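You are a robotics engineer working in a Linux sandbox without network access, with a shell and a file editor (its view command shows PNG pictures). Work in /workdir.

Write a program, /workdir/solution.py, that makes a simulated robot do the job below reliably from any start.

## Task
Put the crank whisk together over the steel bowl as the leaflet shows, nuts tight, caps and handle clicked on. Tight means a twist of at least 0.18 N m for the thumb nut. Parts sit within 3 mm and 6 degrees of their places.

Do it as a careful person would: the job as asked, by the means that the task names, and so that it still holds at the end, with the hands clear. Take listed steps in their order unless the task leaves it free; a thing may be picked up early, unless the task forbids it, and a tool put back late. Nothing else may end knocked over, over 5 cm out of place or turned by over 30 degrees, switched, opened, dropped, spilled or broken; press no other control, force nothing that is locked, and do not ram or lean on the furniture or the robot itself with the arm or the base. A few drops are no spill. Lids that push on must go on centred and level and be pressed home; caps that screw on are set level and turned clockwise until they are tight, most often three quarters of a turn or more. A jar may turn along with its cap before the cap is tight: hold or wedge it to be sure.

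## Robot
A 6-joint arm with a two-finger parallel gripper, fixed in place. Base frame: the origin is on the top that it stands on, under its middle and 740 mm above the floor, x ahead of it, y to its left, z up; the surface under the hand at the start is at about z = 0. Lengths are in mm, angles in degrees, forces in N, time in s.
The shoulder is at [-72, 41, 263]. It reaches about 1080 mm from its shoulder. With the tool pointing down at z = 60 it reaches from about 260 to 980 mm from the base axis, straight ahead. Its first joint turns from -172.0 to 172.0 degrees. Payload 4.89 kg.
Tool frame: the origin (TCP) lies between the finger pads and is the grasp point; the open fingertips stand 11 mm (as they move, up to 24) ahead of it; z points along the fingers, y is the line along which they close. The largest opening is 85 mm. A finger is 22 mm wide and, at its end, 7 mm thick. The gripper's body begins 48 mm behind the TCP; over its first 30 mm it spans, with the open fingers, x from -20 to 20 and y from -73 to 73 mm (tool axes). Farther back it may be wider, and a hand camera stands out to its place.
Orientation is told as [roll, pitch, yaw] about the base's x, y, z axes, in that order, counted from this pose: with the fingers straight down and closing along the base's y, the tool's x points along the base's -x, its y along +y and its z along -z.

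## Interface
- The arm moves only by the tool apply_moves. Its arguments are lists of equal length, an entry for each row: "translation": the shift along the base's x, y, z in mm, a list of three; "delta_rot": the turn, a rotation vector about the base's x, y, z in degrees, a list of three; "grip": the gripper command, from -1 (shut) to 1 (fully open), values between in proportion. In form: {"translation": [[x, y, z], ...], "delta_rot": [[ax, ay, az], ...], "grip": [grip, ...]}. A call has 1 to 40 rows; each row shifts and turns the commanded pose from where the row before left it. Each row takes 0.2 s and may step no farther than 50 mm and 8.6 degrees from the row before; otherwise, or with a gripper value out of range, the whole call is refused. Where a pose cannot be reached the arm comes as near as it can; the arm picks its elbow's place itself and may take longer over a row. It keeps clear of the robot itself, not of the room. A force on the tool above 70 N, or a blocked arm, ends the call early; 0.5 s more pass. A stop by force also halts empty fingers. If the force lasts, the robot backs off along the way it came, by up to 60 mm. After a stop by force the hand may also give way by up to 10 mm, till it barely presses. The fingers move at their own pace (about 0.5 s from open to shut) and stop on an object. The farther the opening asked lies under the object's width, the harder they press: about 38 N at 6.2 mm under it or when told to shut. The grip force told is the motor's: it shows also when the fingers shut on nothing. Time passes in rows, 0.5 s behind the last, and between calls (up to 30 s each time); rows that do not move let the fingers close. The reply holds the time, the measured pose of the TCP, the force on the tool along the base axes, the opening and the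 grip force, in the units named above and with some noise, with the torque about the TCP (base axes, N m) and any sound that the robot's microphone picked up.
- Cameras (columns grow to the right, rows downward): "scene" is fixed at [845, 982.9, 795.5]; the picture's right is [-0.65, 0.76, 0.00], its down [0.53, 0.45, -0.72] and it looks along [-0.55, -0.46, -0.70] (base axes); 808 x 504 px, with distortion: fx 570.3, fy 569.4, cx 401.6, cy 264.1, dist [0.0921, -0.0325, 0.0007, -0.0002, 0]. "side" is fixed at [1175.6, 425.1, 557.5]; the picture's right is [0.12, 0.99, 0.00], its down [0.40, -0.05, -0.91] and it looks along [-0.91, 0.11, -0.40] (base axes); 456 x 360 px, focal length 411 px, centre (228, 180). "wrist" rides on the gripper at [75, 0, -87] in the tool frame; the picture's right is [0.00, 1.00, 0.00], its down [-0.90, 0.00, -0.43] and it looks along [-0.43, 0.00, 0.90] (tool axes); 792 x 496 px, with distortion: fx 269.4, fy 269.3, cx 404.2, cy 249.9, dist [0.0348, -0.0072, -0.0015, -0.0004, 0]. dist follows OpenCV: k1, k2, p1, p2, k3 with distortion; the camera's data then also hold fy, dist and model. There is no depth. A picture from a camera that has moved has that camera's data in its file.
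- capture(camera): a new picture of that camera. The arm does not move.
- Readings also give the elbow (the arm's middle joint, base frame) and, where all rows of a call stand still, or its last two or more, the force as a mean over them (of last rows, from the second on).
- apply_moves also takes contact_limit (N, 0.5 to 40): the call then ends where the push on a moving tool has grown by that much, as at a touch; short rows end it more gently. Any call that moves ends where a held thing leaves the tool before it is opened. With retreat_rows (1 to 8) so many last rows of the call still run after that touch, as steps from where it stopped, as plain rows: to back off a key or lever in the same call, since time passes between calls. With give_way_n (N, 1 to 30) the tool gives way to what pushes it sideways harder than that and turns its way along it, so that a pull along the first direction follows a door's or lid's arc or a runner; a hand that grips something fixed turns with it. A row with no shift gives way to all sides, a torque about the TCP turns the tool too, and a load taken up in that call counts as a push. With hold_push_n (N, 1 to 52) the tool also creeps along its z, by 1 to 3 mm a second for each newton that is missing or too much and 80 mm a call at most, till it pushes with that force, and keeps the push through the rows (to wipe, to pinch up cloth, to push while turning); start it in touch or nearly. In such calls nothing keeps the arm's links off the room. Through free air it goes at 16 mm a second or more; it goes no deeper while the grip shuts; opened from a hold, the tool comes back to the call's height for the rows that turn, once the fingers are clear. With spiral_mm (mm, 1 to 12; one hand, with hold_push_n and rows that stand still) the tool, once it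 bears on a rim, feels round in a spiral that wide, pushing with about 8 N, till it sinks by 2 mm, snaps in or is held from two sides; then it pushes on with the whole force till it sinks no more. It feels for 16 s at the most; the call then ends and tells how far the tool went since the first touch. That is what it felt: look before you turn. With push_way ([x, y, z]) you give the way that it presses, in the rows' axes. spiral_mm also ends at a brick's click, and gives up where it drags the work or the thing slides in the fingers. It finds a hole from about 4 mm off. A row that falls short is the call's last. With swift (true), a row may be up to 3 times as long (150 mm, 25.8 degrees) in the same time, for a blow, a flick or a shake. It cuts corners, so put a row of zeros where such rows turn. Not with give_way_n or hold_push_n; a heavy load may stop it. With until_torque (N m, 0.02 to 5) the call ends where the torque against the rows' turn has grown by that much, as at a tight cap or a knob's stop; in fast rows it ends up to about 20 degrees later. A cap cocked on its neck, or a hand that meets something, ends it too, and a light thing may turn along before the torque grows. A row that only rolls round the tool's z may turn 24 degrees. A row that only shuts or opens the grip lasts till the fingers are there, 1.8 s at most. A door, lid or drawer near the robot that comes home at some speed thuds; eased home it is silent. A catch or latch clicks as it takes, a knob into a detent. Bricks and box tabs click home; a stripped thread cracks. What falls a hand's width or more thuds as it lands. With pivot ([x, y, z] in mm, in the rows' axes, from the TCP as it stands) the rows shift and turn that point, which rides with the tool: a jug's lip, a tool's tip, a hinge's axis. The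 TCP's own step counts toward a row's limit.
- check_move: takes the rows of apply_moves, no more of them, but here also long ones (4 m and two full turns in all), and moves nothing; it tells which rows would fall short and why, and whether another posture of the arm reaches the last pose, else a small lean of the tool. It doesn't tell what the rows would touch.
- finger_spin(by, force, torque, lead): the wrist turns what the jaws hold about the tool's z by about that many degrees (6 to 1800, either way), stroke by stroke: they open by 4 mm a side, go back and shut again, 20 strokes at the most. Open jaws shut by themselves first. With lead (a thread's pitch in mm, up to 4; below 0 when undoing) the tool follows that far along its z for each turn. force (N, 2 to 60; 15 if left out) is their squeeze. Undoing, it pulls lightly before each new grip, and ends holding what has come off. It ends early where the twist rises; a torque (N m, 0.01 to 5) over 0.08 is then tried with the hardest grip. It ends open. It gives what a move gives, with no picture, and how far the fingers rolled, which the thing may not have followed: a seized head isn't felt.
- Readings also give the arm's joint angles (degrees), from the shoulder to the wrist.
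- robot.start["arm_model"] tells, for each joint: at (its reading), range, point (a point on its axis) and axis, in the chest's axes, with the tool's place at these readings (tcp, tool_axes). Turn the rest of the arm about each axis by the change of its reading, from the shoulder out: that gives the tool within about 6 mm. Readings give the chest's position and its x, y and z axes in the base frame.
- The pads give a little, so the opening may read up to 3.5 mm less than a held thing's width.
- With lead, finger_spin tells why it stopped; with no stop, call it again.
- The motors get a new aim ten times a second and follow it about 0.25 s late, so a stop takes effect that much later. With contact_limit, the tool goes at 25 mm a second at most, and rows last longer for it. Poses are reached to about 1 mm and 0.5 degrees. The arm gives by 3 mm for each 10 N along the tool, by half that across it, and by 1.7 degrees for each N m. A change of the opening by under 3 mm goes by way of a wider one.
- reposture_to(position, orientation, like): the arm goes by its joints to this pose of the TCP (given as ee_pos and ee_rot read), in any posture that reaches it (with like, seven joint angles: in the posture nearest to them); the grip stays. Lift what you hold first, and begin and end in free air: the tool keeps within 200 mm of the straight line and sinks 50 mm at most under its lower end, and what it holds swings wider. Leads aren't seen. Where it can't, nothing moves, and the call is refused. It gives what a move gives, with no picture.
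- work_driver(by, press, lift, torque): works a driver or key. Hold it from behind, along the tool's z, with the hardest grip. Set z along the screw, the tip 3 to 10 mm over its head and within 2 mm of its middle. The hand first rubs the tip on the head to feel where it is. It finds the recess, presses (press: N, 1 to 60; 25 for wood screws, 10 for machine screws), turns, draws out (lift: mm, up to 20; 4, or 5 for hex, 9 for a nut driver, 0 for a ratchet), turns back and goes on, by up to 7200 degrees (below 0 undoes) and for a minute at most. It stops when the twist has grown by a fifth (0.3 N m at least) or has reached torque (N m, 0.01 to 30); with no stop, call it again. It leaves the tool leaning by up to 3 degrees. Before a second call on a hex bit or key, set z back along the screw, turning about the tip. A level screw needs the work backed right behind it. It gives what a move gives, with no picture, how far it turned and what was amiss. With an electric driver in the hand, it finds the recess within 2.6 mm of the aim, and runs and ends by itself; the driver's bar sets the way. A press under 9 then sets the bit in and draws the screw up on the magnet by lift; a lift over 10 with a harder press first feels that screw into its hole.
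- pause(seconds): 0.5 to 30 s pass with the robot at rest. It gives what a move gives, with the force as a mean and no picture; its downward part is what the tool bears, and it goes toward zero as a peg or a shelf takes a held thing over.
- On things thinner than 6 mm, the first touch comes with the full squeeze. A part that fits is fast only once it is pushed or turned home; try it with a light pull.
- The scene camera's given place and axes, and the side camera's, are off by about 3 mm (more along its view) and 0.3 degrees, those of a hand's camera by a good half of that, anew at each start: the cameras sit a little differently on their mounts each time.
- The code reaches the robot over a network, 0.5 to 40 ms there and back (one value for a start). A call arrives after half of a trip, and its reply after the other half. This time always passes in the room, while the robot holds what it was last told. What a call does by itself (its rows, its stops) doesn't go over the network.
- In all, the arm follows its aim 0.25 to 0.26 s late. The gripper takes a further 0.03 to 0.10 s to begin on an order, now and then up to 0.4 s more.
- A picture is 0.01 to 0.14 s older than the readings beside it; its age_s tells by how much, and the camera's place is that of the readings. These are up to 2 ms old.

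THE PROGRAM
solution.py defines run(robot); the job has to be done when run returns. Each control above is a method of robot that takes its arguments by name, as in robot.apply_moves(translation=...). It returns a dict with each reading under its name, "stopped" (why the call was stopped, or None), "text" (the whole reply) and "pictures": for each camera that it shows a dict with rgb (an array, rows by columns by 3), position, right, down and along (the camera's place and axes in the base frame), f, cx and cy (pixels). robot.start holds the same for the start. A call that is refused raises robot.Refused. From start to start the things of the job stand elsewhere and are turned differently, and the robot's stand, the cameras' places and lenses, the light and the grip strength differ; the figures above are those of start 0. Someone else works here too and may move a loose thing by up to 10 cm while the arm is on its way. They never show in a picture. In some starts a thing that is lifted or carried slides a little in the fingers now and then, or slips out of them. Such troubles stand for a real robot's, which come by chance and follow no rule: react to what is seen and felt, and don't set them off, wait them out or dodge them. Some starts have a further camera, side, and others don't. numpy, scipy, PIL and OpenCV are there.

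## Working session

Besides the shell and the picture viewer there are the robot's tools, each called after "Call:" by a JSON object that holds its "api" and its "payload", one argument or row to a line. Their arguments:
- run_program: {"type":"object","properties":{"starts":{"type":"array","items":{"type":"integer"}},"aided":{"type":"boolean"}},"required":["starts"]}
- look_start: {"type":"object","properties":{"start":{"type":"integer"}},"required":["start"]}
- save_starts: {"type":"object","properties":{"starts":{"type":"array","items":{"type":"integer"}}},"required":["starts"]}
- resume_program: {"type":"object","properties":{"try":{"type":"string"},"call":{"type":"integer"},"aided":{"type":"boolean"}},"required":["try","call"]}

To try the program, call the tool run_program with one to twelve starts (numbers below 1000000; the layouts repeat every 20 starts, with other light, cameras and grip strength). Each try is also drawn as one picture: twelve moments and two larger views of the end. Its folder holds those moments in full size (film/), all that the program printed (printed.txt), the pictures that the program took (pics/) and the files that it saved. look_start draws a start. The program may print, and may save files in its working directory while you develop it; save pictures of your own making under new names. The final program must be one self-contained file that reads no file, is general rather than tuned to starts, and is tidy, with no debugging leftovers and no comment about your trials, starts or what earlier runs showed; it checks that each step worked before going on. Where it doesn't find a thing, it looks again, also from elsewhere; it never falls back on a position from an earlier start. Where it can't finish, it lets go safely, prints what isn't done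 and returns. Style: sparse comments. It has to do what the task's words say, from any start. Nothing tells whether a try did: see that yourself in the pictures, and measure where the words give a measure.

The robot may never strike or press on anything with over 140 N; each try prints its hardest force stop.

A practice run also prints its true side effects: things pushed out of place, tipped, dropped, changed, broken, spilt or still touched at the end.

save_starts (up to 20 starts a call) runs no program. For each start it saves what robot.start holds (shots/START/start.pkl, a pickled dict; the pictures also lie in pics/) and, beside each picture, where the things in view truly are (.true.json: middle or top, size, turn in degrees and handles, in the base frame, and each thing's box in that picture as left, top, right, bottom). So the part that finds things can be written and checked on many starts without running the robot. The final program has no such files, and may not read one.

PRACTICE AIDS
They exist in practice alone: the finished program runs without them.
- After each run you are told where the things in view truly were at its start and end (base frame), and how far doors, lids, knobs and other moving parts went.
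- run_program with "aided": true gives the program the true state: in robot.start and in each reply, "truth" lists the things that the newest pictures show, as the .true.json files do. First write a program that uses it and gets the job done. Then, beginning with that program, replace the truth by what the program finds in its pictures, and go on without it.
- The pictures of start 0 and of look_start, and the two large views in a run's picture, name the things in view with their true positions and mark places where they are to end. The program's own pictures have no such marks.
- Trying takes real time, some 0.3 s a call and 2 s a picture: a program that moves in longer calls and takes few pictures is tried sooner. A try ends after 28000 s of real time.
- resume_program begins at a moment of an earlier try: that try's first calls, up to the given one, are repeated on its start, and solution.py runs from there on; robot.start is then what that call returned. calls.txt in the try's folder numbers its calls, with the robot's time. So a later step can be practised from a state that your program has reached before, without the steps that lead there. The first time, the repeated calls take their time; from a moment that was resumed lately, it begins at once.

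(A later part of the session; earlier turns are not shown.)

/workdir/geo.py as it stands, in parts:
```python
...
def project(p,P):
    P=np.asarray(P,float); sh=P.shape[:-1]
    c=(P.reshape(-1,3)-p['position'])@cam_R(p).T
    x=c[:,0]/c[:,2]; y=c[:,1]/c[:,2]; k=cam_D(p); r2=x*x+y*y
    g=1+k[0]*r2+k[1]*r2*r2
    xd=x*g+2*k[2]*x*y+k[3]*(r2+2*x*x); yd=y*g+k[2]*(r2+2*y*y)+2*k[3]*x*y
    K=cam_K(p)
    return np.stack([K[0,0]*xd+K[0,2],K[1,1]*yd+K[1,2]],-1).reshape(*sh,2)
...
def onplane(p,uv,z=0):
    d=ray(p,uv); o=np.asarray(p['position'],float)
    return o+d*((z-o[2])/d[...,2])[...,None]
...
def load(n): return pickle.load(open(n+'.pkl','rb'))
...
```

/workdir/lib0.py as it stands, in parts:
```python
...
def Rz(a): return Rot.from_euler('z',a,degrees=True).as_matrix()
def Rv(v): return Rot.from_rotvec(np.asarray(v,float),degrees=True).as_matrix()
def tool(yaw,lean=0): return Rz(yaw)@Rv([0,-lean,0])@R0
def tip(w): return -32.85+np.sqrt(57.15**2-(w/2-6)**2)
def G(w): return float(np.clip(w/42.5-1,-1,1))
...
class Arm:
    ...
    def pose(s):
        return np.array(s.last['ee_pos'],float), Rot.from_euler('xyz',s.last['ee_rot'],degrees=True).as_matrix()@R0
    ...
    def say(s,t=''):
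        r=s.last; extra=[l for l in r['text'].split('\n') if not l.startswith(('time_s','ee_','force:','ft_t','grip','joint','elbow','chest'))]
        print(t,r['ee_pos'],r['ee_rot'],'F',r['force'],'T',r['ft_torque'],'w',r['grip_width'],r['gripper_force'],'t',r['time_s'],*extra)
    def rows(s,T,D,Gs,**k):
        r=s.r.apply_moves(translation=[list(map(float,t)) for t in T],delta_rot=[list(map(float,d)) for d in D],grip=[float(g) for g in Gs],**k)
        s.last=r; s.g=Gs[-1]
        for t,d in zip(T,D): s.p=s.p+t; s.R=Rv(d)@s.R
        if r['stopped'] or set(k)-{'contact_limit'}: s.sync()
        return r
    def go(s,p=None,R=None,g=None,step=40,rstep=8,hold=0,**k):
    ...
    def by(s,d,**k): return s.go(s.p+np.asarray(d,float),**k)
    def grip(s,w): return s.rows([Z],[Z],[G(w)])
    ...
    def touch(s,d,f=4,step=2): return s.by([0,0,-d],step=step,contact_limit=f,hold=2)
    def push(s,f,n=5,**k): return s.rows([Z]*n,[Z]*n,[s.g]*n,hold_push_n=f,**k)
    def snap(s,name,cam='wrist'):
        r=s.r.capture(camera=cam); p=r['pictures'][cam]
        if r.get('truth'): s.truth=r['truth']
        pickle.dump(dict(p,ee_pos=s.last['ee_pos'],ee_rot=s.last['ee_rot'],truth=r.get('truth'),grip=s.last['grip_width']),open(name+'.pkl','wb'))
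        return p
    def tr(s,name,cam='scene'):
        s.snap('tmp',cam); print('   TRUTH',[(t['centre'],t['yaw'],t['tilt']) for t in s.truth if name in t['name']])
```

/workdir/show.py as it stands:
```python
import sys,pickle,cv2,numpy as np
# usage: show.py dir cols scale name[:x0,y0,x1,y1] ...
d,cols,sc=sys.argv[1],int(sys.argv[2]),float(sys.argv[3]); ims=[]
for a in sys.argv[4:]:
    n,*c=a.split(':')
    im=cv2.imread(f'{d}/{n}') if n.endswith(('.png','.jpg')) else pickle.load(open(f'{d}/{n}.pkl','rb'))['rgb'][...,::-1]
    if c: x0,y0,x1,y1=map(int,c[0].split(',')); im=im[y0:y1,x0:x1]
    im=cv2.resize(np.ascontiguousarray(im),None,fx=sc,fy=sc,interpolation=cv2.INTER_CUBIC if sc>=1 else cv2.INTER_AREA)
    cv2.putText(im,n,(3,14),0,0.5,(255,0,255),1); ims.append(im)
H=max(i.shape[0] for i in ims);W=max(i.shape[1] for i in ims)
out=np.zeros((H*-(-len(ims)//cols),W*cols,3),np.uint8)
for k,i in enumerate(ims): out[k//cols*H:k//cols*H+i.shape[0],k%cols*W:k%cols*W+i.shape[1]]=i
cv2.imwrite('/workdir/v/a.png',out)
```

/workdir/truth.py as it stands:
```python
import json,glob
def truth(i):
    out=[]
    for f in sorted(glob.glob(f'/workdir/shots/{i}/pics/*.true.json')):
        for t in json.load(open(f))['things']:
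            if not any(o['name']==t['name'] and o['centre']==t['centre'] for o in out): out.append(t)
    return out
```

Call:
{"api": "run_program", "payload": {
  "starts": [1],
  "aided": true
}}

```text
start 1: the program ran to its end; ended at 6 s after 13 calls; force stops 0; side effects: none; picture: runs/007_start1/film.png
truly, at the start (base frame, mm): whisk stand middle [381.0, 290.0, 79.0], turned 4.0 degrees; bowl ring middle [129.0, 258.0, 6.0], turned -16.0 degrees; footed steel bowl middle [-3.0, 488.0, 52.0], turned -82.0 degrees; gear bridge middle [406.0, 442.0, 37.0], turned 0.0 degrees; spacer middle [650.0, 277.0, 20.0], turned 160.0 degrees; wire whisk middle [801.0, 324.0, 22.0], turned -142.0 degrees; small gear middle [839.0, 535.0, 9.0], turned -117.0 degrees; spacer middle [657.0, 331.0, 20.0], turned -90.0 degrees; wire whisk middle [798.0, 219.0, 22.0], turned -115.0 degrees; small gear middle [588.0, 288.0, 9.0], turned 159.0 degrees; crank gear middle [767.0, 193.0, 32.0], turned 47.0 degrees; sugar funnel middle [785.0, 455.0, 116.0], turned 0.0 degrees; thumb nut middle [715.0, 542.0, 8.0], turned 179.0 degrees; spindle cap middle [592.0, 197.0, 7.0], turned -68.0 degrees; thumb nut middle [610.0, 376.0, 8.0], turned -114.0 degrees; spindle cap middle [874.0, 329.0, 7.0], turned 29.0 degrees
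truly, at the end (base frame, mm): whisk stand middle [381.0, 290.0, 79.0], turned 4.0 degrees; bowl ring middle [129.0, 258.0, 6.0], turned -16.0 degrees; footed steel bowl middle [-3.0, 488.0, 52.0], turned -82.0 degrees; gear bridge middle [406.0, 442.0, 37.0], turned 0.0 degrees; spacer middle [650.0, 277.0, 20.0], turned 160.0 degrees; wire whisk middle [801.0, 324.0, 22.0], turned -142.0 degrees; small gear middle [839.0, 535.0, 9.0], turned -117.0 degrees; spacer middle [657.0, 331.0, 20.0], turned -90.0 degrees; wire whisk middle [798.0, 219.0, 22.0], turned -115.0 degrees; small gear middle [588.0, 288.0, 9.0], turned 159.0 degrees; crank gear middle [767.0, 193.0, 32.0], turned 47.0 degrees; sugar funnel middle [785.0, 455.0, 116.0], turned 0.0 degrees; thumb nut middle [715.0, 542.0, 8.0], turned 179.0 degrees; spindle cap middle [592.0, 197.0, 7.0], turned -68.0 degrees; thumb nut middle [610.0, 376.0, 8.0], turned -114.0 degrees; spindle cap middle [874.0, 329.0, 7.0], turned 29.0 degrees
, 391, 103] would fall short: row 1, 2 (row 1: the arm would meet the robot's body; short by 216.0 mm and 0.0 degrees; another posture of the arm reaches the last pose)
[145, 305, 29] would fall short: row 1, 2 (row 1: the arm would meet the robot's body; short by 86.0 mm and 32.0 degrees; another posture of the arm reaches the last pose)
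[145, 305, 29] would fall short: row 1, 2 (row 1: the arm would meet the robot's body; short by 87.0 mm and 2.0 degrees; another posture of the arm reaches the last pose)
[145, 305, 29] would fall short: row 1, 2 (row 1: the arm would meet the robot's body; short by 82.0 mm and 19.0 degrees; another posture of the arm reaches the last pose)
[145, 305, 29] would fall short: row 1, 2 (row 1: the arm would meet the robot's body; short by 85.0 mm and 40.0 degrees; another posture of the arm reaches the last pose)
[145, 305, 29] would fall short: row 1, 2 (row 1: the arm would meet the robot's body; short by 86.0 mm and 61.0 degrees; another posture of the arm reaches the last pose)
[900, 500, 29] would fall short: row 1, 2 (row 1: joint 3 at its end (1 is at the shoulder); short by 84.0 mm and 0.0 degrees; no clear posture reaches the last pose from here)
[950, 550, 29] would fall short: row 1, 2 (row 1: joint 3 at its end (1 is at the shoulder); short by 152.0 mm and 1.0 degrees; no clear posture reaches the last pose from here)
[385, 240, 250] would fall short: row 2 (row 2: joint 6 at its end (1 is at the shoulder); short by 1.0 mm and 12.0 degrees; another posture of the arm reaches the last pose)
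time_s: 4.5
ee_pos: [204.9, 314.2, 252.7]
ee_rot: [-0.2, -0.1, 4.0]
force: [0.7, -0.5, 0.9]
ft_torque: [0.0, 0.02, 0.05]
grip_width: 85.4
gripper_force: 0.1
joint angles: [42.7, -18.2, 0.0, 134.2, 116.0, 90.3, 38.7]
elbow: [-41.5, -86.1, 667.1]
out of reach, approached as far as the arm can: row 6 (row 6: the arm would meet the robot's body; short by 26.0 mm and 0.0 degrees)
joints allow a turn about the tool's z of: [130.0, -210.0]
chest position: [-0.0, 0.1, 262.9]
chest axes: [[1.0, 0.0001, 0.0], [-0.0001, 1.0, 0.0], [0.0, 0.0, 1.0]]
time_s: 5.7
ee_pos: [203.4, 312.4, 154.4]
ee_rot: [-0.3, 0.0, 4.0]
force: [0.8, 0.6, 0.4]
ft_torque: [0.01, 0.0, 0.03]
grip_width: 85.4
gripper_force: 0.0
joint angles: [42.5, -6.4, 0.0, 143.8, 137.2, 90.2, 38.5]
elbow: [16.5, -29.0, 684.8]
joints allow a turn about the tool's z of: [130.0, -210.0]
chest position: [-0.0, 0.1, 262.9]
chest axes: [[1.0, 0.0, 0.0], [0.0, 1.0, 0.0], [0.0, 0.0, 1.0]]
```

View /workdir/runs/006_start1/film.png

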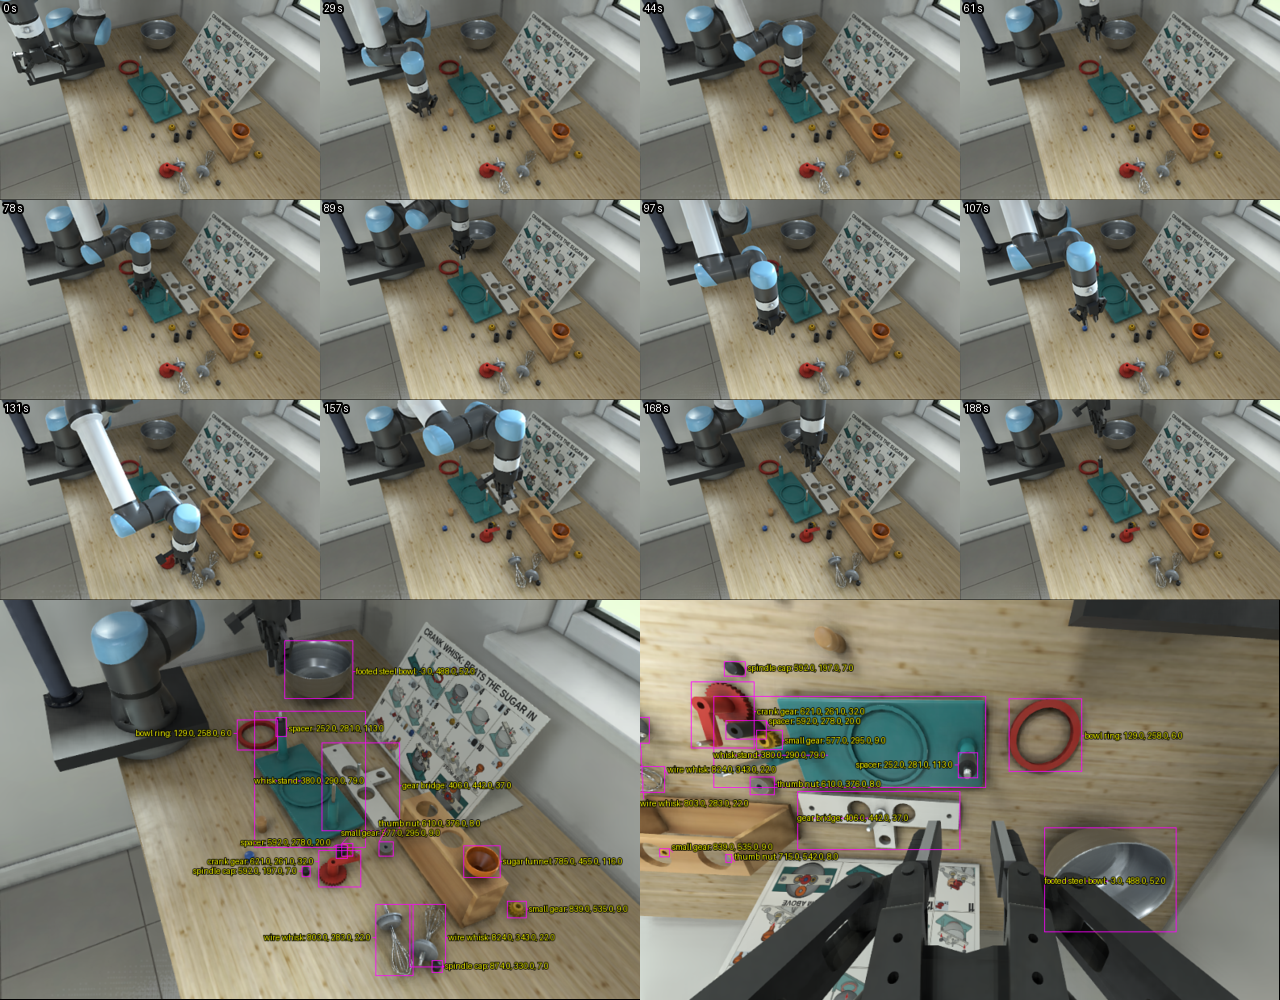

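```bash
cd /workdir; python3 -c "
from geo import *
from truth import truth
d=pickle.load(open('shots/2/start.pkl','rb'));p=d['pictures']['scene']
print(onplane(p,[[40,719-504],[192,733-504],[244,625-504],[128,617-504],[70,706-504]],100).round())
d=pickle.load(open('shots/5/start.pkl','rb'));q=d['pictures']['scene']
d=pickle.load(open('shots/4/start.pkl','rb'));q=d['pictures']['scene']
print(onplane(q,[[86,208],[223,236],[286,118],[112,194]],100).round())
print(onplane(q,[[5,0],[38,0]],500).round(), project(q,[[-125,-125,z] for z in (100,300,500)]))
for i in range(20):
    T=truth(i); out=[]
    for t in T:
        x,y=t['centre'][:2]; r=np.hypot(x-60,y); az=np.degrees(np.arctan2(y,x-60))
        if r<330 or r>900 or 'stand' in t['name'] or 'steel' in t['name']: out.append(f\"{t['name'].split()[-1]}:{r:.0f}@{az:.0f}\")
    print(i,*out, pickle.load(open(f'shots/{i}/start.pkl','rb'))['arm_model']['point'][0])
"; head -c 600 runs/007_start1/printed.txt
```

```text
[[-121. -206.  100.]
 [ 161. -211.  100.]
 [ 151.  140.  100.]
 [-110.  136.  100.]
 [ -87. -166.  100.]]
[[-110. -219.  100.]
 [ 163. -217.  100.]
 [ 154.  122.  100.]
 [ -83. -175.  100.]]
[[ -52. -192.  500.]
 [ -12. -179.  500.]] [[105.92488835 172.11565965]
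 [ 56.97237962  86.60008102]
 [-12.09312925 -33.30124795]]
0 stand:406@81 ring:247@120 bowl:480@129 whisk:959@76 gear:903@63 gear:982@80 gear:910@86 [60.0, 0.0, 0.0]
1 stand:433@42 ring:267@75 bowl:492@97 gear:945@34 [60.0, 0.0, 0.0]
2 stand:337@-17 ring:183@33 bowl:439@43 nut:951@-25 [60.0, 0.0, 0.0]
3 stand:418@-11 ring:252@26 bowl:474@53 [60.0, 0.0, 0.0]
4 stand:414@-8 ring:240@24 bowl:460@53 spacer:954@-19 [60.0, 0.0, 0.0]
5 stand:403@-28 ring:152@-13 bowl:439@47 spacer:959@-26 nut:944@-29 cap:928@-35 [60.0, 0.0, 0.0]
6 stand:428@-20 ring:150@-15 bowl:351@32 spacer:944@-31 nut:933@-41 [60.0, 0.0, 0.0]
7 stand:439@-19 ring:162@-7 bowl:337@36 whisk:973@-19 [60.0, 0.0, 0.0]
8 stand:457@37 ring:308@75 bowl:545@90 [60.0, 0.0, 0.0]
9 stand:291@9 ring:160@36 bowl:320@81 [60.0, 0.0, 0.0]
10 stand:326@22 ring:299@-12 bowl:287@108 [60.0, 0.0, 0.0]
11 stand:417@-56 ring:199@-19 bowl:391@4 spacer:905@-76 nut:290@-65 [60.0, 0.0, 0.0]
12 stand:287@29 ring:212@73 bowl:416@88 gear:941@24 [60.0, 0.0, 0.0]
13 stand:610@79 bowl:920@65 gear:156@32 spacer:237@31 whisk:305@4 gear:327@79 nut:311@57 cap:311@35 cap:260@66 [60.0, 0.0, 0.0]
14 stand:400@18 ring:231@-15 bowl:273@89 gear:950@17 [60.0, 0.0, 0.0]
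15 stand:334@-76 ring:169@-27 bowl:418@-2 [60.0, 0.0, 0.0]
16 stand:409@98 ring:299@142 bowl:592@146 gear:934@85 [60.0, 0.0, 0.0]
17 stand:436@33 ring:214@63 bowl:397@86 spacer:945@23 [60.0, 0.0, 0.0]
18 stand:400@9 ring:272@68 bowl:500@89 spacer:933@15 [60.0, 0.0, 0.0]
19 stand:377@13 ring:229@62 bowl:438@78 whisk:923@23 gear:958@39 gear:912@8 nut:908@43 [60.0, 0.0, 0.0]
[132, 208, 29] would fall short: row 1, 2 (row 1: the arm would meet the robot's body; short by 52.0 mm and 0.0 degrees; another posture of the arm reaches the last pose)
['stopped', 'text', 'would fall short', 'truth', 'pictures']
[3.8, 391, 103] would fall short: row 1, 2 (row 1: the arm would meet the robot's body; short by 216.0 mm and 0.0 degrees; another posture of the arm reaches the last pose)
[145, 305, 29] would fall short: row 1, 2 (row 1: the arm would meet the robot's body; short by 86.0 mm and 32.0 degrees; another posture of the arm reaches the last pose)
[145, 305, 29] would fa
```

```bash
cd /workdir
cat >> lib0.py <<'E'

AX=np.array([60.,0,263])
def ik(p,R):
    tz=R[:,2]; W=p-242*tz-AX; r=np.hypot(W[0],W[1])
    q1=np.arctan2(W[1],W[0])-np.arcsin(134/r)
    e=np.array([np.cos(q1),np.sin(q1),0]); l=np.cross(UP,e)
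    n=np.cross(tz,l); n/=np.linalg.norm(n); J=W-100*n; x,z=J@e,J[2]
    c=(x*x+z*z-425**2-392**2)/(2*425*392); q3=np.arccos(c)
    q2=np.arctan2(x,z)-np.arctan2(392*np.sin(q3),425+392*np.cos(q3))
    q4=q2+q3-np.arctan2(-n[2],n@e)
    return np.degrees([q1,q2,q3,q4,np.arccos(tz@l),np.arctan2(R[:,0]@np.cross(n,tz),-R[:,0]@n)])
def fk(q):
    q=np.radians(q); e=np.array([np.cos(q[0]),np.sin(q[0]),0]); l=np.cross(UP,e); d=lambda a:e*np.sin(a)+UP*np.cos(a)
    ph=q[1]+q[2]-q[3]; n=d(ph+np.pi/2); tz=l*np.cos(q[4])+d(ph+np.pi)*np.sin(q[4])
    tx=-n*np.cos(q[5])+np.cross(n,tz)*np.sin(q[5])
    return AX+425*d(q[1])+392*d(q[1]+q[2])+134*l+100*n+242*tz, np.c_[tx,np.cross(tz,tx),tz]
def path(s,poses,g=None,step=40):
    T=[];D=[];p,R=s.p,s.R; g=s.g if g is None else g
    for q,Q in poses:
        d=q-p; rv=Rot.from_matrix(Q@R.T).as_rotvec(degrees=True); n=int(max(1,np.ceil(np.linalg.norm(d)/step),np.ceil(np.linalg.norm(rv)/8.4)))
        T+=[d/n]*n; D+=[rv/n]*n; p,R=q,Q
    for i in range(0,len(T),40):
        r=s.rows(T[i:i+40],D[i:i+40],[g]*len(T[i:i+40]))
        if r['stopped'] or 'out of reach' in r['text']: s.say('FAIL'); raise RuntimeError('path')
def jgo(s,p,R,g=None):
    a=ik(s.p,s.R); b=ik(np.asarray(p,float),R); n=int(np.abs(b-a).max()/7)+1
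    path(s,[fk(a+(b-a)*t) for t in np.arange(1,n+1)/n],g)
def over(s,p,R,w=None,safe=240):
    p=np.asarray(p,float)
    def high(p):
        d=p[:2]-AX[:2]; r=np.linalg.norm(d); return np.r_[AX[:2]+d/r*np.clip(r,410,870),max(safe,p[2])]
    if s.p[2]<safe-1: path(s,[(np.r_[s.p[:2],min(safe,s.p[2]+130)],s.R),(high(s.p),s.R)],step=30)
    jgo(s,high(p),R,None if w is None else G(w))
    path(s,[(np.r_[p[:2],min(max(safe,p[2]+6),p[2]+130)],R),(p+[0,0,6],R)],step=25); s.go(p,step=1.2)
Arm.path=path; Arm.jgo=jgo; Arm.over=over
E
python3 -c "
from lib0 import *
print(ik(np.array([558.5,565.5,159.7]),tool(93.2,45)).round(1), fk([25.8,40.3,98,159.4,49.2,-59.4])[0])
for p,R in (([129,305,29],tool(90,-10)),([60,412,103],tool(60))): print(ik(np.array(p,float),R).round(1))
"
cat > solution.py <<'E'
import os,sys
sys.path.insert(0,'/workdir')
from lib0 import *
def run(robot):
    a=Arm(robot)
    S=np.array([381,290,0.]); u=Rz(4)[:,0]; v=Rz(4)[:,1]
    c=np.array([129,258,0.]); d=Rz(110)[:,0]
    a.over(c+d*50+[0,0,29],tool(20),35); a.snap('ring0'); a.grip(0); a.say('ring'); a.snap('ring1')
    a.over(S+v*50+[0,0,62],tool(4)); a.say('carry'); a.snap('ring2'); a.touch(30,4,1); a.say('ring down'); a.snap('ring3')
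    a.grip(25); a.by([0,0,100]); a.snap('ring4'); a.tr('ring')
    c=np.array([-3,488,0.]); d=Rz(-60)[:,0]
    a.over(c+d*96+[0,0,103],tool(30),50); a.snap('bowl0'); a.grip(0); a.say('bowl'); a.snap('bowl1')
    a.by([0,0,20],step=4,hold=3); a.say('lifted'); a.snap('bowl2'); a.tr('steel')
    a.over(S-v*96+[0,0,140],tool(4),safe=290); a.say('carry'); a.snap('bowl3'); a.tr('steel'); a.touch(35,5,1); a.say('bowl down'); a.tr('steel')
    a.grip(30); a.by([0,0,100]); a.snap('bowl4'); a.tr('steel')
    for k,(c,sg) in enumerate((([650,277,0.],1),([657,331,0.],-1))):
        a.over(np.array(c)+[0,0,44],tool(90),40); a.grip(0); a.say('spacer'); a.snap(f'sp{k}0')
        a.over(S+u*128*sg+[0,0,44+161],tool(94 if sg>0 else 94)); a.snap(f'sp{k}1'); a.touch(12,3,1); a.say('sp touch')
        if a.last['stopped']: a.push(8,spiral_mm=4); a.say('spiral')
        a.touch(90,8,4); a.say('sp down'); a.snap(f'sp{k}2'); a.grip(30); a.by([0,0,100]); a.tr('spacer')
E
```

```text
[ 25.8  40.3  98.  159.3  49.3 -59.5] [558.48853675 565.45027851 159.54117993]
[ 56.5  19.4 147.7 158.7  95.5 -33.1]
[ 71.   11.5 137.  148.5  90.   11. ]
```

Call:
{"api": "run_program", "payload": {
  "starts": [1],
  "aided": true
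}}

```text
start 1: the program ran to its end; ended at 99 s after 72 calls; force stops 0; side effects: none; picture: runs/008_start1/film.png
truly, at the start (base frame, mm): whisk stand middle [381.0, 290.0, 79.0], turned 4.0 degrees; bowl ring middle [129.0, 258.0, 6.0], turned -16.0 degrees; footed steel bowl middle [-3.0, 488.0, 52.0], turned -82.0 degrees; gear bridge middle [406.0, 442.0, 37.0], turned 0.0 degrees; spacer middle [650.0, 277.0, 20.0], turned 160.0 degrees; wire whisk middle [801.0, 324.0, 22.0], turned -142.0 degrees; small gear middle [839.0, 535.0, 9.0], turned -117.0 degrees; spacer middle [657.0, 331.0, 20.0], turned -90.0 degrees; wire whisk middle [798.0, 219.0, 22.0], turned -115.0 degrees; small gear middle [588.0, 288.0, 9.0], turned 159.0 degrees; crank gear middle [767.0, 193.0, 32.0], turned 47.0 degrees; sugar funnel middle [785.0, 455.0, 116.0], turned 0.0 degrees; thumb nut middle [715.0, 542.0, 8.0], turned 179.0 degrees; spindle cap middle [592.0, 197.0, 7.0], turned -68.0 degrees; thumb nut middle [610.0, 376.0, 8.0], turned -114.0 degrees; spindle cap middle [874.0, 329.0, 7.0], turned 29.0 degrees
truly, at the end (base frame, mm): whisk stand middle [381.0, 290.0, 79.0], turned 4.0 degrees; bowl ring middle [382.0, 290.0, 24.0], turned -30.0 degrees; footed steel bowl middle [383.0, 284.0, 79.0], turned -109.0 degrees; gear bridge middle [406.0, 442.0, 37.0], turned 0.0 degrees; spacer middle [509.0, 298.0, 113.0], turned 161.0 degrees; wire whisk middle [801.0, 324.0, 22.0], turned -142.0 degrees; small gear middle [839.0, 535.0, 9.0], turned -117.0 degrees; spacer middle [253.0, 281.0, 113.0], turned -86.0 degrees; wire whisk middle [798.0, 219.0, 22.0], turned -115.0 degrees; small gear middle [588.0, 288.0, 9.0],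 turned 159.0 degrees; crank gear middle [767.0, 193.0, 32.0], turned 47.0 degrees; sugar funnel middle [785.0, 455.0, 116.0], turned 0.0 degrees; thumb nut middle [715.0, 542.0, 8.0], turned 179.0 degrees; spindle cap middle [592.0, 197.0, 7.0], turned -68.0 degrees; thumb nut middle [610.0, 376.0, 8.0], turned -114.0 degrees; spindle cap middle [874.0, 329.0, 7.0], turned 29.0 degrees
TH [([381.0, 291.0, 26.0], -30.0, 3)]
bowl [43.9, 405.3, 104.0] [1.3, 0.2, 30.3] F [-0.5, 0.3, 3.1] T [0.49, 0.32, 0.09] w 7.1 28.4 t 34.3 mean force: [-0.5, -0.08, 1.66]
lifted [45.3, 405.2, 122.5] [0.4, 0.3, 30.2] F [0.6, 0.6, -0.4] T [0.1, 0.06, 0.05] w 4.1 26.0 t 36.5 mean force: [-0.49, 0.57, 0.15]
   TRUTH [([3.0, 482.0, 57.0], -83.0, 9)]
carry [387.6, 192.3, 145.5] [0.5, -0.1, 4.5] F [0.4, -6.2, 12.7] T [0.22, 0.02, 0.11] w 4.2 26.5 t 46.4
   TRUTH [([383.0, 280.0, 81.0], -109.0, 8)]
bowl down [386.9, 192.0, 145.3] [0.7, -0.1, 4.6] F [-1.1, -1.9, 2.7] T [-0.06, 0.01, 0.05] w 4.2 26.7 t 47.8 stopped in row 4: the force on the tool changed by as much as was asked; the commanded pose now lies on the row's line, as far along as the tool got
   TRUTH [([383.0, 280.0, 80.0], -109.0, 9)]
   TRUTH [([382.0, 284.0, 79.0], -109.0, 14)]
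spacer [650.7, 280.1, 43.1] [-0.7, 0.1, 89.8] F [0.1, -1.5, 0.2] T [-0.02, 0.02, -0.01] w 20.4 28.7 t 58.1 mean force: [0.38, 0.35, 0.39]
sp touch [508.6, 301.0, 191.6] [-0.7, 0.2, 93.6] F [-0.4, 0.2, -1.0] T [0.01, 0.01, -0.01] w 20.4 28.7 t 68.2 mean force: [-0.16, -0.18, -0.1]
sp down [508.6, 301.4, 185.5] [-0.6, 0.3, 93.6] F [0.2, 0.6, 1.1] T [0.01, -0.02, 0.01] w 20.4 28.8 t 69.4 stopped in row 4: the force on the tool changed by as much as was asked; the commanded pose now lies on the row's line, as far along as the tool got
   TRUTH [([509.0, 298.0, 113.0], 161.0, 0), ([657.0, 331.0, 20.0], -90.0, 0)]
spacer [656.7, 330.0, 43.3] [-0.2, 0.0, 90.2] F [0.2, -0.1, 0.5] T [0.0, 0.02, 0.01] w 21.9 28.5 t 77.6 mean force: [0.14, 0.12, -0.13]
sp touch [255.1, 280.6, 201.6] [-0.1, 0.0, 94.2] F [0.4, 0.0, 0.8] T [0.01, -0.02, -0.02] w 21.9 28.9 t 88.2 stopped in row 5: the force on the tool changed by as much as was asked; the commanded pose now lies on the row's line, as far along as the tool got
spiral [253.4, 280.1, 136.3] [0.7, -0.3, 94.2] F [0.7, 0.6, 1.5] T [0.04, -0.05, 0.0] w 21.9 28.9 t 95.8 mean force: [-0.42, 0.27, 1.56] the tool went since the first touch: [-1.3, -0.6, -64.6] stopped in row 5: it sank and bears again, or is held from two sides; the commanded pose is now the measured one
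sp down [253.5, 280.1, 136.3] [0.7, -0.3, 94.2] F [-0.9, -0.5, 3.2] T [-0.06, 0.0, -0.01] w 21.9 28.7 t 96.8 stopped in row 2: the force on the tool changed by as much as was asked; the commanded pose now lies on the row's line, as far along as the tool got
   TRUTH [([509.0, 298.0, 113.0], 161.0, 0), ([253.0, 281.0, 113.0], -86.0, 0)]
```

```bash
cd /workdir; cat > pr.sh <<'E'
#!/bin/bash
d=$(ls -d /workdir/runs/* | tail -1); sed -e 's/stopped in row \([0-9]*\): the force on the tool changed.*/TOUCH\1/' $d/printed.txt | head -n ${1:-200} | cut -c1-${2:-420}
E
chmod +x pr.sh; ./pr.sh 14
```

```text
ring [111.5, 305.5, 29.8] [-0.1, 0.0, 20.0] F [-0.1, 0.7, 0.6] T [0.0, 0.02, 0.0] w 10.7 28.4 t 11.7 mean force: [0.0, -0.08, 0.45]
carry [377.8, 339.9, 61.6] [0.0, -0.2, 3.9] F [-0.5, 0.3, 0.3] T [0.03, -0.03, 0.01] w 10.0 28.8 t 20.3
ring down [377.7, 340.2, 53.9] [0.0, -0.2, 3.9] F [-0.7, -0.2, -0.3] T [0.02, 0.04, -0.01] w 10.0 28.8 t 22.9 TOUCH10
   TRUTH [([381.0, 291.0, 26.0], -30.0, 3)]
bowl [43.9, 405.3, 104.0] [1.3, 0.2, 30.3] F [-0.5, 0.3, 3.1] T [0.49, 0.32, 0.09] w 7.1 28.4 t 34.3 mean force: [-0.5, -0.08, 1.66]
lifted [45.3, 405.2, 122.5] [0.4, 0.3, 30.2] F [0.6, 0.6, -0.4] T [0.1, 0.06, 0.05] w 4.1 26.0 t 36.5 mean force: [-0.49, 0.57, 0.15]
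   TRUTH [([3.0, 482.0, 57.0], -83.0, 9)]
carry [387.6, 192.3, 145.5] [0.5, -0.1, 4.5] F [0.4, -6.2, 12.7] T [0.22, 0.02, 0.11] w 4.2 26.5 t 46.4
   TRUTH [([383.0, 280.0, 81.0], -109.0, 8)]
bowl down [386.9, 192.0, 145.3] [0.7, -0.1, 4.6] F [-1.1, -1.9, 2.7] T [-0.06, 0.01, 0.05] w 4.2 26.7 t 47.8 TOUCH4
   TRUTH [([383.0, 280.0, 80.0], -109.0, 9)]
   TRUTH [([382.0, 284.0, 79.0], -109.0, 14)]
spacer [650.7, 280.1, 43.1] [-0.7, 0.1, 89.8] F [0.1, -1.5, 0.2] T [-0.02, 0.02, -0.01] w 20.4 28.7 t 58.1 mean force: [0.38, 0.35, 0.39]
sp touch [508.6, 301.0, 191.6] [-0.7, 0.2, 93.6] F [-0.4, 0.2, -1.0] T [0.01, 0.01, -0.01] w 20.4 28.7 t 68.2 mean force: [-0.16, -0.18, -0.1]
```

```bash
cd /workdir; python3 show.py runs/008_start1 2 1.0 ring1 ring3 bowl0 bowl2 sp01 sp11
```

```text
(no output)
```

View /workdir/v/a.png

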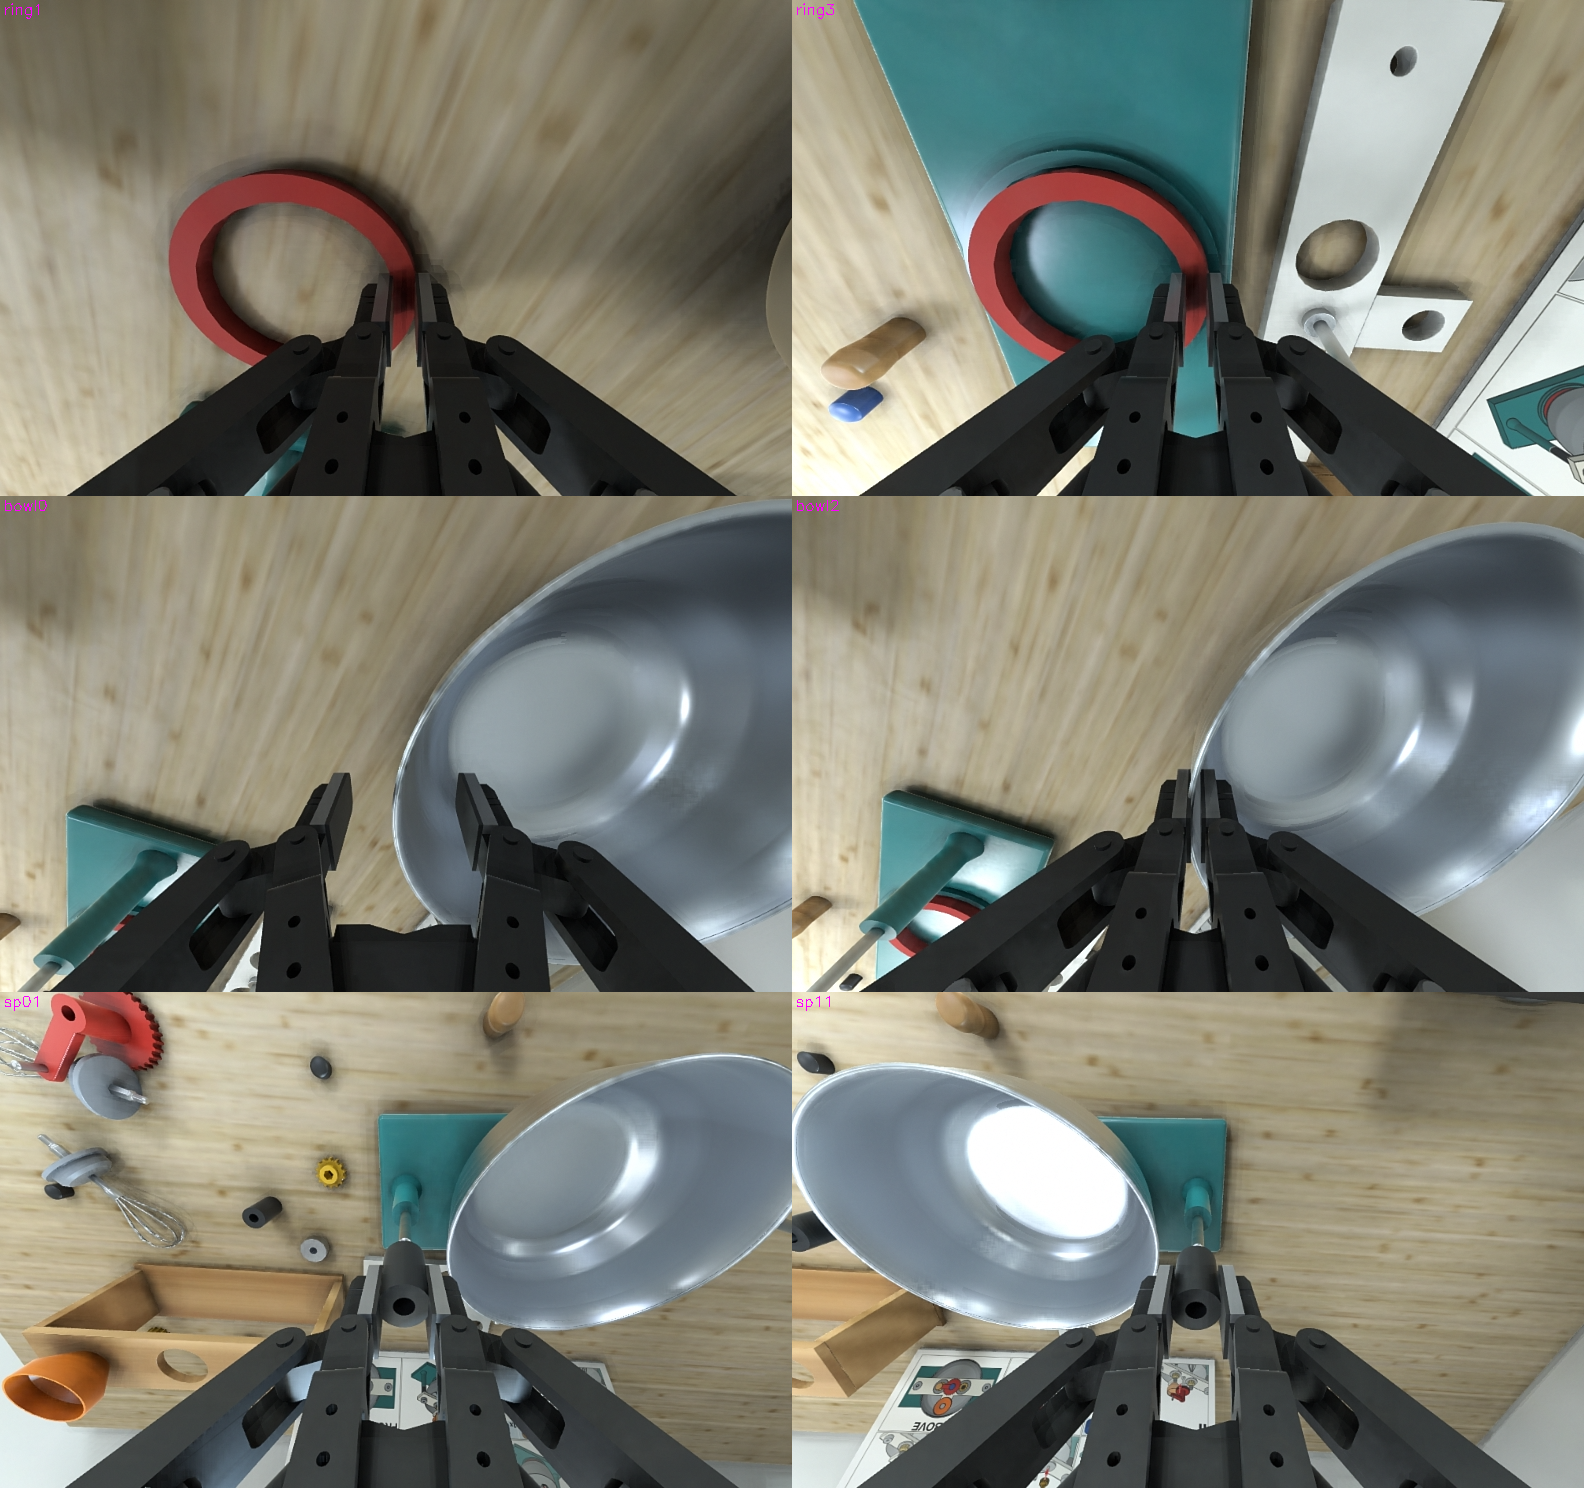

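```bash
cd /workdir; cat >> lib0.py <<'E'
def fine(s,p,R=None,tol=0.25,n=6,**k):
    E=[]
    for i in range(n):
        q,Q=s.pose(); d=np.asarray(p)-q; E.append(round(float(np.linalg.norm(d)),1))
        rv=Z if R is None else Rot.from_matrix(R@Q.T).as_rotvec(degrees=True)
        if np.linalg.norm(d)<tol and np.linalg.norm(rv)<.2: break
        s.rows([d],[rv],[s.g],give_way_n=25)
    print('   fine',E)
Arm.fine=fine
E
cat > solution.py <<'E'
import os,sys
sys.path.insert(0,'/workdir')
from lib0 import *
def run(robot):
    a=Arm(robot)
    S=np.array([381,289.6,0.]); u=Rz(4)[:,0]; v=Rz(4)[:,1]
    def at(p,R,w=None,**k): a.over(p,R,w,**k); a.fine(p,R)
    c=np.array([129,258,0.]); d=Rz(110)[:,0]
    at(c+d*50+[0,0,30],tool(20),35); a.grip(0); a.say('ring')
    at(S+v*50+[0,0,57],tool(4)); a.touch(30,4,1); a.say('ring down'); a.push(8,spiral_mm=3); a.say('spiral')
    a.grip(25); a.by([0,0,100]); a.snap('ring4'); a.tr('ring')
    c=np.array([-3,488,0.]); d=Rz(-60)[:,0]; L=Rv([-12,0,0])
    at(c+d*98.5+[0,0,103],tool(30)@L,40); a.say('pre'); a.grip(0); a.say('bowl'); a.snap('bowl1')
    a.by([0,0,20],step=4,hold=3); a.say('lifted'); a.snap('bowl2'); a.tr('steel')
    at(S-v*98.5+[0,0,140],tool(4)@L,safe=290); a.say('carry'); a.snap('bowl3'); a.tr('steel'); a.touch(35,5,1); a.say('bowl down'); a.tr('steel')
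    a.grip(30); a.by([0,-10,100]); a.snap('bowl4'); a.tr('steel')
    for k,(c,sg) in enumerate((([650,277,0.],1),([657,331,0.],-1))):
        at(np.array(c)+[0,0,44],tool(90),40); a.grip(0); a.say('spacer')
        at(S+u*128*sg+[0,0,44+161],tool(94)); a.push(8,spiral_mm=4); a.say('spiral')
        a.grip(30); a.by([0,0,100]); a.tr('spacer')
    B=np.array([405.5,415.8,0.])
    at(B+[0,0,100],tool(90),62); a.snap('br0'); a.touch(72.5,4,3); a.fine(B+[0,0,27]); a.say('pre'); a.snap('br1'); a.grip(0); a.say('bridge'); a.snap('br2')
    at(S+[0,0,27+162],tool(94),safe=260); a.say('carry'); a.snap('br3'); a.tr('bridge'); a.touch(40,5,1); a.say('br down'); a.snap('br4')
    a.push(8,spiral_mm=3); a.say('spiral'); a.tr('bridge')
    a.grip(62); a.by([0,0,100]); a.tr('bridge'); a.snap('br5')
E
```

```text
(no output)
```

Call:
{"api": "run_program", "payload": {
  "starts": [1],
  "aided": true
}}

```text
start 1: the program ran to its end; ended at 189 s after 150 calls; force stops 0; side effects: none; picture: runs/009_start1/film.png
truly, at the start (base frame, mm): whisk stand middle [381.0, 290.0, 79.0], turned 4.0 degrees; bowl ring middle [129.0, 258.0, 6.0], turned -16.0 degrees; footed steel bowl middle [-3.0, 488.0, 52.0], turned -82.0 degrees; gear bridge middle [406.0, 442.0, 37.0], turned 0.0 degrees; spacer middle [650.0, 277.0, 20.0], turned 160.0 degrees; wire whisk middle [801.0, 324.0, 22.0], turned -142.0 degrees; small gear middle [839.0, 535.0, 9.0], turned -117.0 degrees; spacer middle [657.0, 331.0, 20.0], turned -90.0 degrees; wire whisk middle [798.0, 219.0, 22.0], turned -115.0 degrees; small gear middle [588.0, 288.0, 9.0], turned 159.0 degrees; crank gear middle [767.0, 193.0, 32.0], turned 47.0 degrees; sugar funnel middle [785.0, 455.0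, 116.0], turned 0.0 degrees; thumb nut middle [715.0, 542.0, 8.0], turned 179.0 degrees; spindle cap middle [592.0, 197.0, 7.0], turned -68.0 degrees; thumb nut middle [610.0, 376.0, 8.0], turned -114.0 degrees; spindle cap middle [874.0, 329.0, 7.0], turned 29.0 degrees
truly, at the end (base frame, mm): whisk stand middle [381.0, 290.0, 79.0], turned 4.0 degrees; bowl ring middle [381.0, 291.0, 24.0], turned -30.0 degrees; footed steel bowl middle [381.0, 289.0, 70.0], turned -110.0 degrees; gear bridge middle [382.0, 318.0, 180.0], turned 4.0 degrees; spacer middle [508.0, 298.0, 113.0], turned 163.0 degrees; wire whisk middle [801.0, 324.0, 22.0], turned -142.0 degrees; small gear middle [839.0, 535.0, 9.0], turned -117.0 degrees; spacer middle [253.0, 281.0, 113.0], turned -98.0 degrees; wire whisk middle [798.0, 219.0, 22.0], turned -115.0 degrees; small gear middle [588.0, 288.0, 9.0], turned 159.0 degrees; crank gear middle [767.0, 193.0, 32.0], turned 47.0 degrees; sugar funnel middle [785.0, 455.0, 116.0], turned 0.0 degrees; thumb nut middle [715.0, 542.0, 8.0], turned 179.0 degrees; spindle cap middle [592.0, 197.0, 7.0], turned -68.0 degrees; thumb nut middle [610.0, 376.0, 8.0], turned -114.0 degrees; spindle cap middle [874.0, 329.0, 7.0], turned 29.0 degrees
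 row's line, as far along as the tool got
   TRUTH [([383.0, 291.0, 78.0], -110.0, 2)]
   TRUTH [([381.0, 290.0, 70.0], -110.0, 0)]
   fine [1.3, 0.7, 0.7, 0.9, 0.6, 0.2]
spacer [650.0, 277.0, 43.8] [0.1, 0.2, 89.9] F [-0.5, 0.1, 0.6] T [0.02, 0.02, 0.02] w 20.0 28.9 t 88.5 mean force: [-0.17, -0.14, 0.06]
   fine [0.4, 0.4, 0.3, 0.2, 0.2, 0.7]
spiral [507.9, 298.1, 136.6] [-0.5, 0.2, 94.0] F [1.2, 0.3, 0.6] T [0.0, 0.02, 0.0] w 20.0 29.2 t 108.7 mean force: [-0.83, -0.07, 3.23] the tool went since the first touch: [-1.4, 0.3, -0.1] stopped in row 5: it sank and bears again, or is held from two sides; the commanded pose is now the measured one
   TRUTH [([508.0, 298.0, 113.0], 163.0, 0), ([657.0, 331.0, 20.0], -90.0, 0)]
   fine [0.9, 1.0, 1.0, 0.7, 0.9, 0.3]
spacer [657.1, 331.1, 43.9] [0.1, 0.1, 89.8] F [0.1, 0.0, 0.1] T [-0.01, 0.01, -0.03] w 22.1 29.2 t 122.5 mean force: [-0.02, 0.23, 0.09]
   fine [0.8, 0.5, 0.4, 0.4, 0.4, 0.7]
spiral [253.1, 281.5, 136.0] [0.1, 0.0, 94.4] F [-0.3, -0.1, 0.8] T [0.03, -0.04, 0.02] w 21.4 29.0 t 143.3 mean force: [-0.15, 0.03, 1.55] the tool went since the first touch: [-0.1, 0.8, -52.2] stopped in row 5: it sank and bears again, or is held from two sides; the commanded pose is now the measured one
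   TRUTH [([508.0, 298.0, 113.0], 163.0, 0), ([253.0, 281.0, 113.0], -98.0, 0)]
   fine [0.9, 0.4, 0.6, 0.9, 0.7, 0.8]
   fine [0.8, 1.1, 0.9, 0.7, 1.1, 1.1]
pre [405.1, 416.4, 27.2] [0.2, 0.0, 89.9] F [-0.1, 0.4, -1.2] T [-0.04, -0.01, -0.01] w 62.3 0.0 t 166.7
bridge [405.2, 416.0, 27.2] [0.1, 0.0, 89.9] F [0.1, -0.6, 1.1] T [0.24, 0.04, -0.03] w 41.3 29.3 t 168.2 mean force: [0.06, -0.24, 0.65]
   fine [1.0, 0.7, 0.7, 0.5, 0.7, 0.5]
carry [381.5, 289.8, 189.6] [0.1, 0.1, 94.2] F [0.3, 0.0, -1.4] T [0.03, -0.01, 0.01] w 41.3 28.5 t 179.9
   TRUTH [([379.0, 316.0, 199.0], 4.0, 0)]
br down [381.9, 289.6, 180.5] [0.6, -0.1, 94.3] F [-0.3, -0.1, -2.0] T [-0.01, 0.0, 0.01] w 41.3 28.5 t 183.3 stopped in row 14: the force on the tool changed by as much as was asked; the commanded pose now lies on the row's line, as far along as the tool got
spiral [382.4, 288.7, 172.4] [2.6, -0.3, 94.5] F [-0.9, 0.3, -1.6] T [-0.01, 0.02, 0.07] w 41.3 28.7 t 186.5 mean force: [0.77, -0.13, 3.35] the tool went since the first touch: [0.5, -0.6, -6.8] stopped in row 5: it sank and bears again, or is held from two sides; the commanded pose is now the measured one
   TRUTH [([382.0, 315.0, 183.0], 4.0, 5)]
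   TRUTH [([382.0, 318.0, 180.0], 4.0, 8)]
```

```bash
cd /workdir; ./pr.sh 24
```

```text
   fine [0.9, 0.9, 1.0, 0.6, 0.5, 0.5]
ring [111.3, 304.9, 30.1] [0.1, -0.1, 19.8] F [-0.2, -0.3, 1.4] T [-0.1, -0.06, 0.01] w 11.2 29.1 t 16.0 mean force: [0.2, 0.06, 0.48]
   fine [0.8, 0.9, 1.3, 1.0, 0.9, 1.0]
ring down [378.5, 338.6, 49.5] [0.1, 0.0, 3.8] F [-0.2, -1.2, 0.7] T [0.05, -0.01, -0.02] w 10.8 29.4 t 31.8 TOUCH9
spiral [376.4, 340.5, 49.4] [-0.6, -0.1, 4.2] F [0.8, -0.4, 1.0] T [0.0, 0.0, 0.04] w 10.8 29.0 t 37.0 mean force: [-0.12, -0.89, 7.49] the tool went since the first touch: [-2.3, 1.8, 0.0] stopped in row 5: it sank and bears again, or is held from two sides; the commanded pose is now the measured one
   TRUTH [([380.0, 291.0, 24.0], -30.0, 0)]
   fine [0.7, 0.8, 0.6, 1.0, 0.7, 0.5]
pre [45.3, 403.1, 103.3] [11.8, -0.2, 30.3] F [0.1, -0.2, -0.1] T [-0.01, -0.02, 0.03] w 39.9 0.1 t 51.8
bowl [45.3, 402.9, 102.9] [11.5, -0.1, 30.4] F [0.1, -1.2, -0.4] T [-0.17, -0.07, 0.0] w 4.2 25.9 t 52.7 mean force: [-0.06, -0.3, 0.09]
lifted [46.6, 403.0, 122.9] [11.4, -0.2, 30.3] F [-0.7, -0.3, -3.2] T [-0.24, -0.16, 0.01] w 4.2 26.1 t 54.9 mean force: [0.13, 0.05, -2.61]
   TRUTH [([-1.0, 489.0, 72.0], -83.0, 0)]
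   fine [0.9, 0.8, 1.0, 0.7, 0.6, 0.7]
carry [388.2, 191.0, 140.8] [12.1, -0.1, 3.9] F [0.2, -0.6, -3.1] T [-0.23, 0.0, 0.0] w 4.2 26.3 t 69.4
   TRUTH [([384.0, 289.0, 91.0], -110.0, 1)]
bowl down [386.9, 192.1, 127.6] [12.2, -0.1, 4.0] F [-0.5, -0.4, -2.2] T [-0.2, 0.01, 0.04] w 4.2 26.4 t 73.3 TOUCH16
   TRUTH [([383.0, 291.0, 78.0], -110.0, 2)]
   TRUTH [([381.0, 290.0, 70.0], -110.0, 0)]
   fine [1.3, 0.7, 0.7, 0.9, 0.6, 0.2]
spacer [650.0, 277.0, 43.8] [0.1, 0.2, 89.9] F [-0.5, 0.1, 0.6] T [0.02, 0.02, 0.02] w 20.0 28.9 t 88.5 mean force: [-0.17, -0.14, 0.06]
   fine [0.4, 0.4, 0.3, 0.2, 0.2, 0.7]
spiral [507.9, 298.1, 136.6] [-0.5, 0.2, 94.0] F [1.2, 0.3, 0.6] T [0.0, 0.02, 0.0] w 20.0 29.2 t 108.7 mean force: [-0.83, -0.07, 3.23] the tool went since the first touch: [-1.4, 0.3, -0.1] stopped in row 5: it sank and bears again, or is held from two sides; the commanded pose is now the measured one
   TRUTH [([508.0, 298.0, 113.0], 163.0, 0), ([657.0, 331.0, 20.0], -90.0, 0)]
   fine [0.9, 1.0, 1.0, 0.7, 0.9, 0.3]
spacer [657.1, 331.1, 43.9] [0.1, 0.1, 89.8] F [0.1, 0.0, 0.1] T [-0.01, 0.01, -0.03] w 22.1 29.2 t 122.5 mean force: [-0.02, 0.23, 0.09]
```

```bash
cd /workdir; python3 show.py runs/009_start1 2 1.0 br1 br2 br3 br5
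```

```text
(no output)
```

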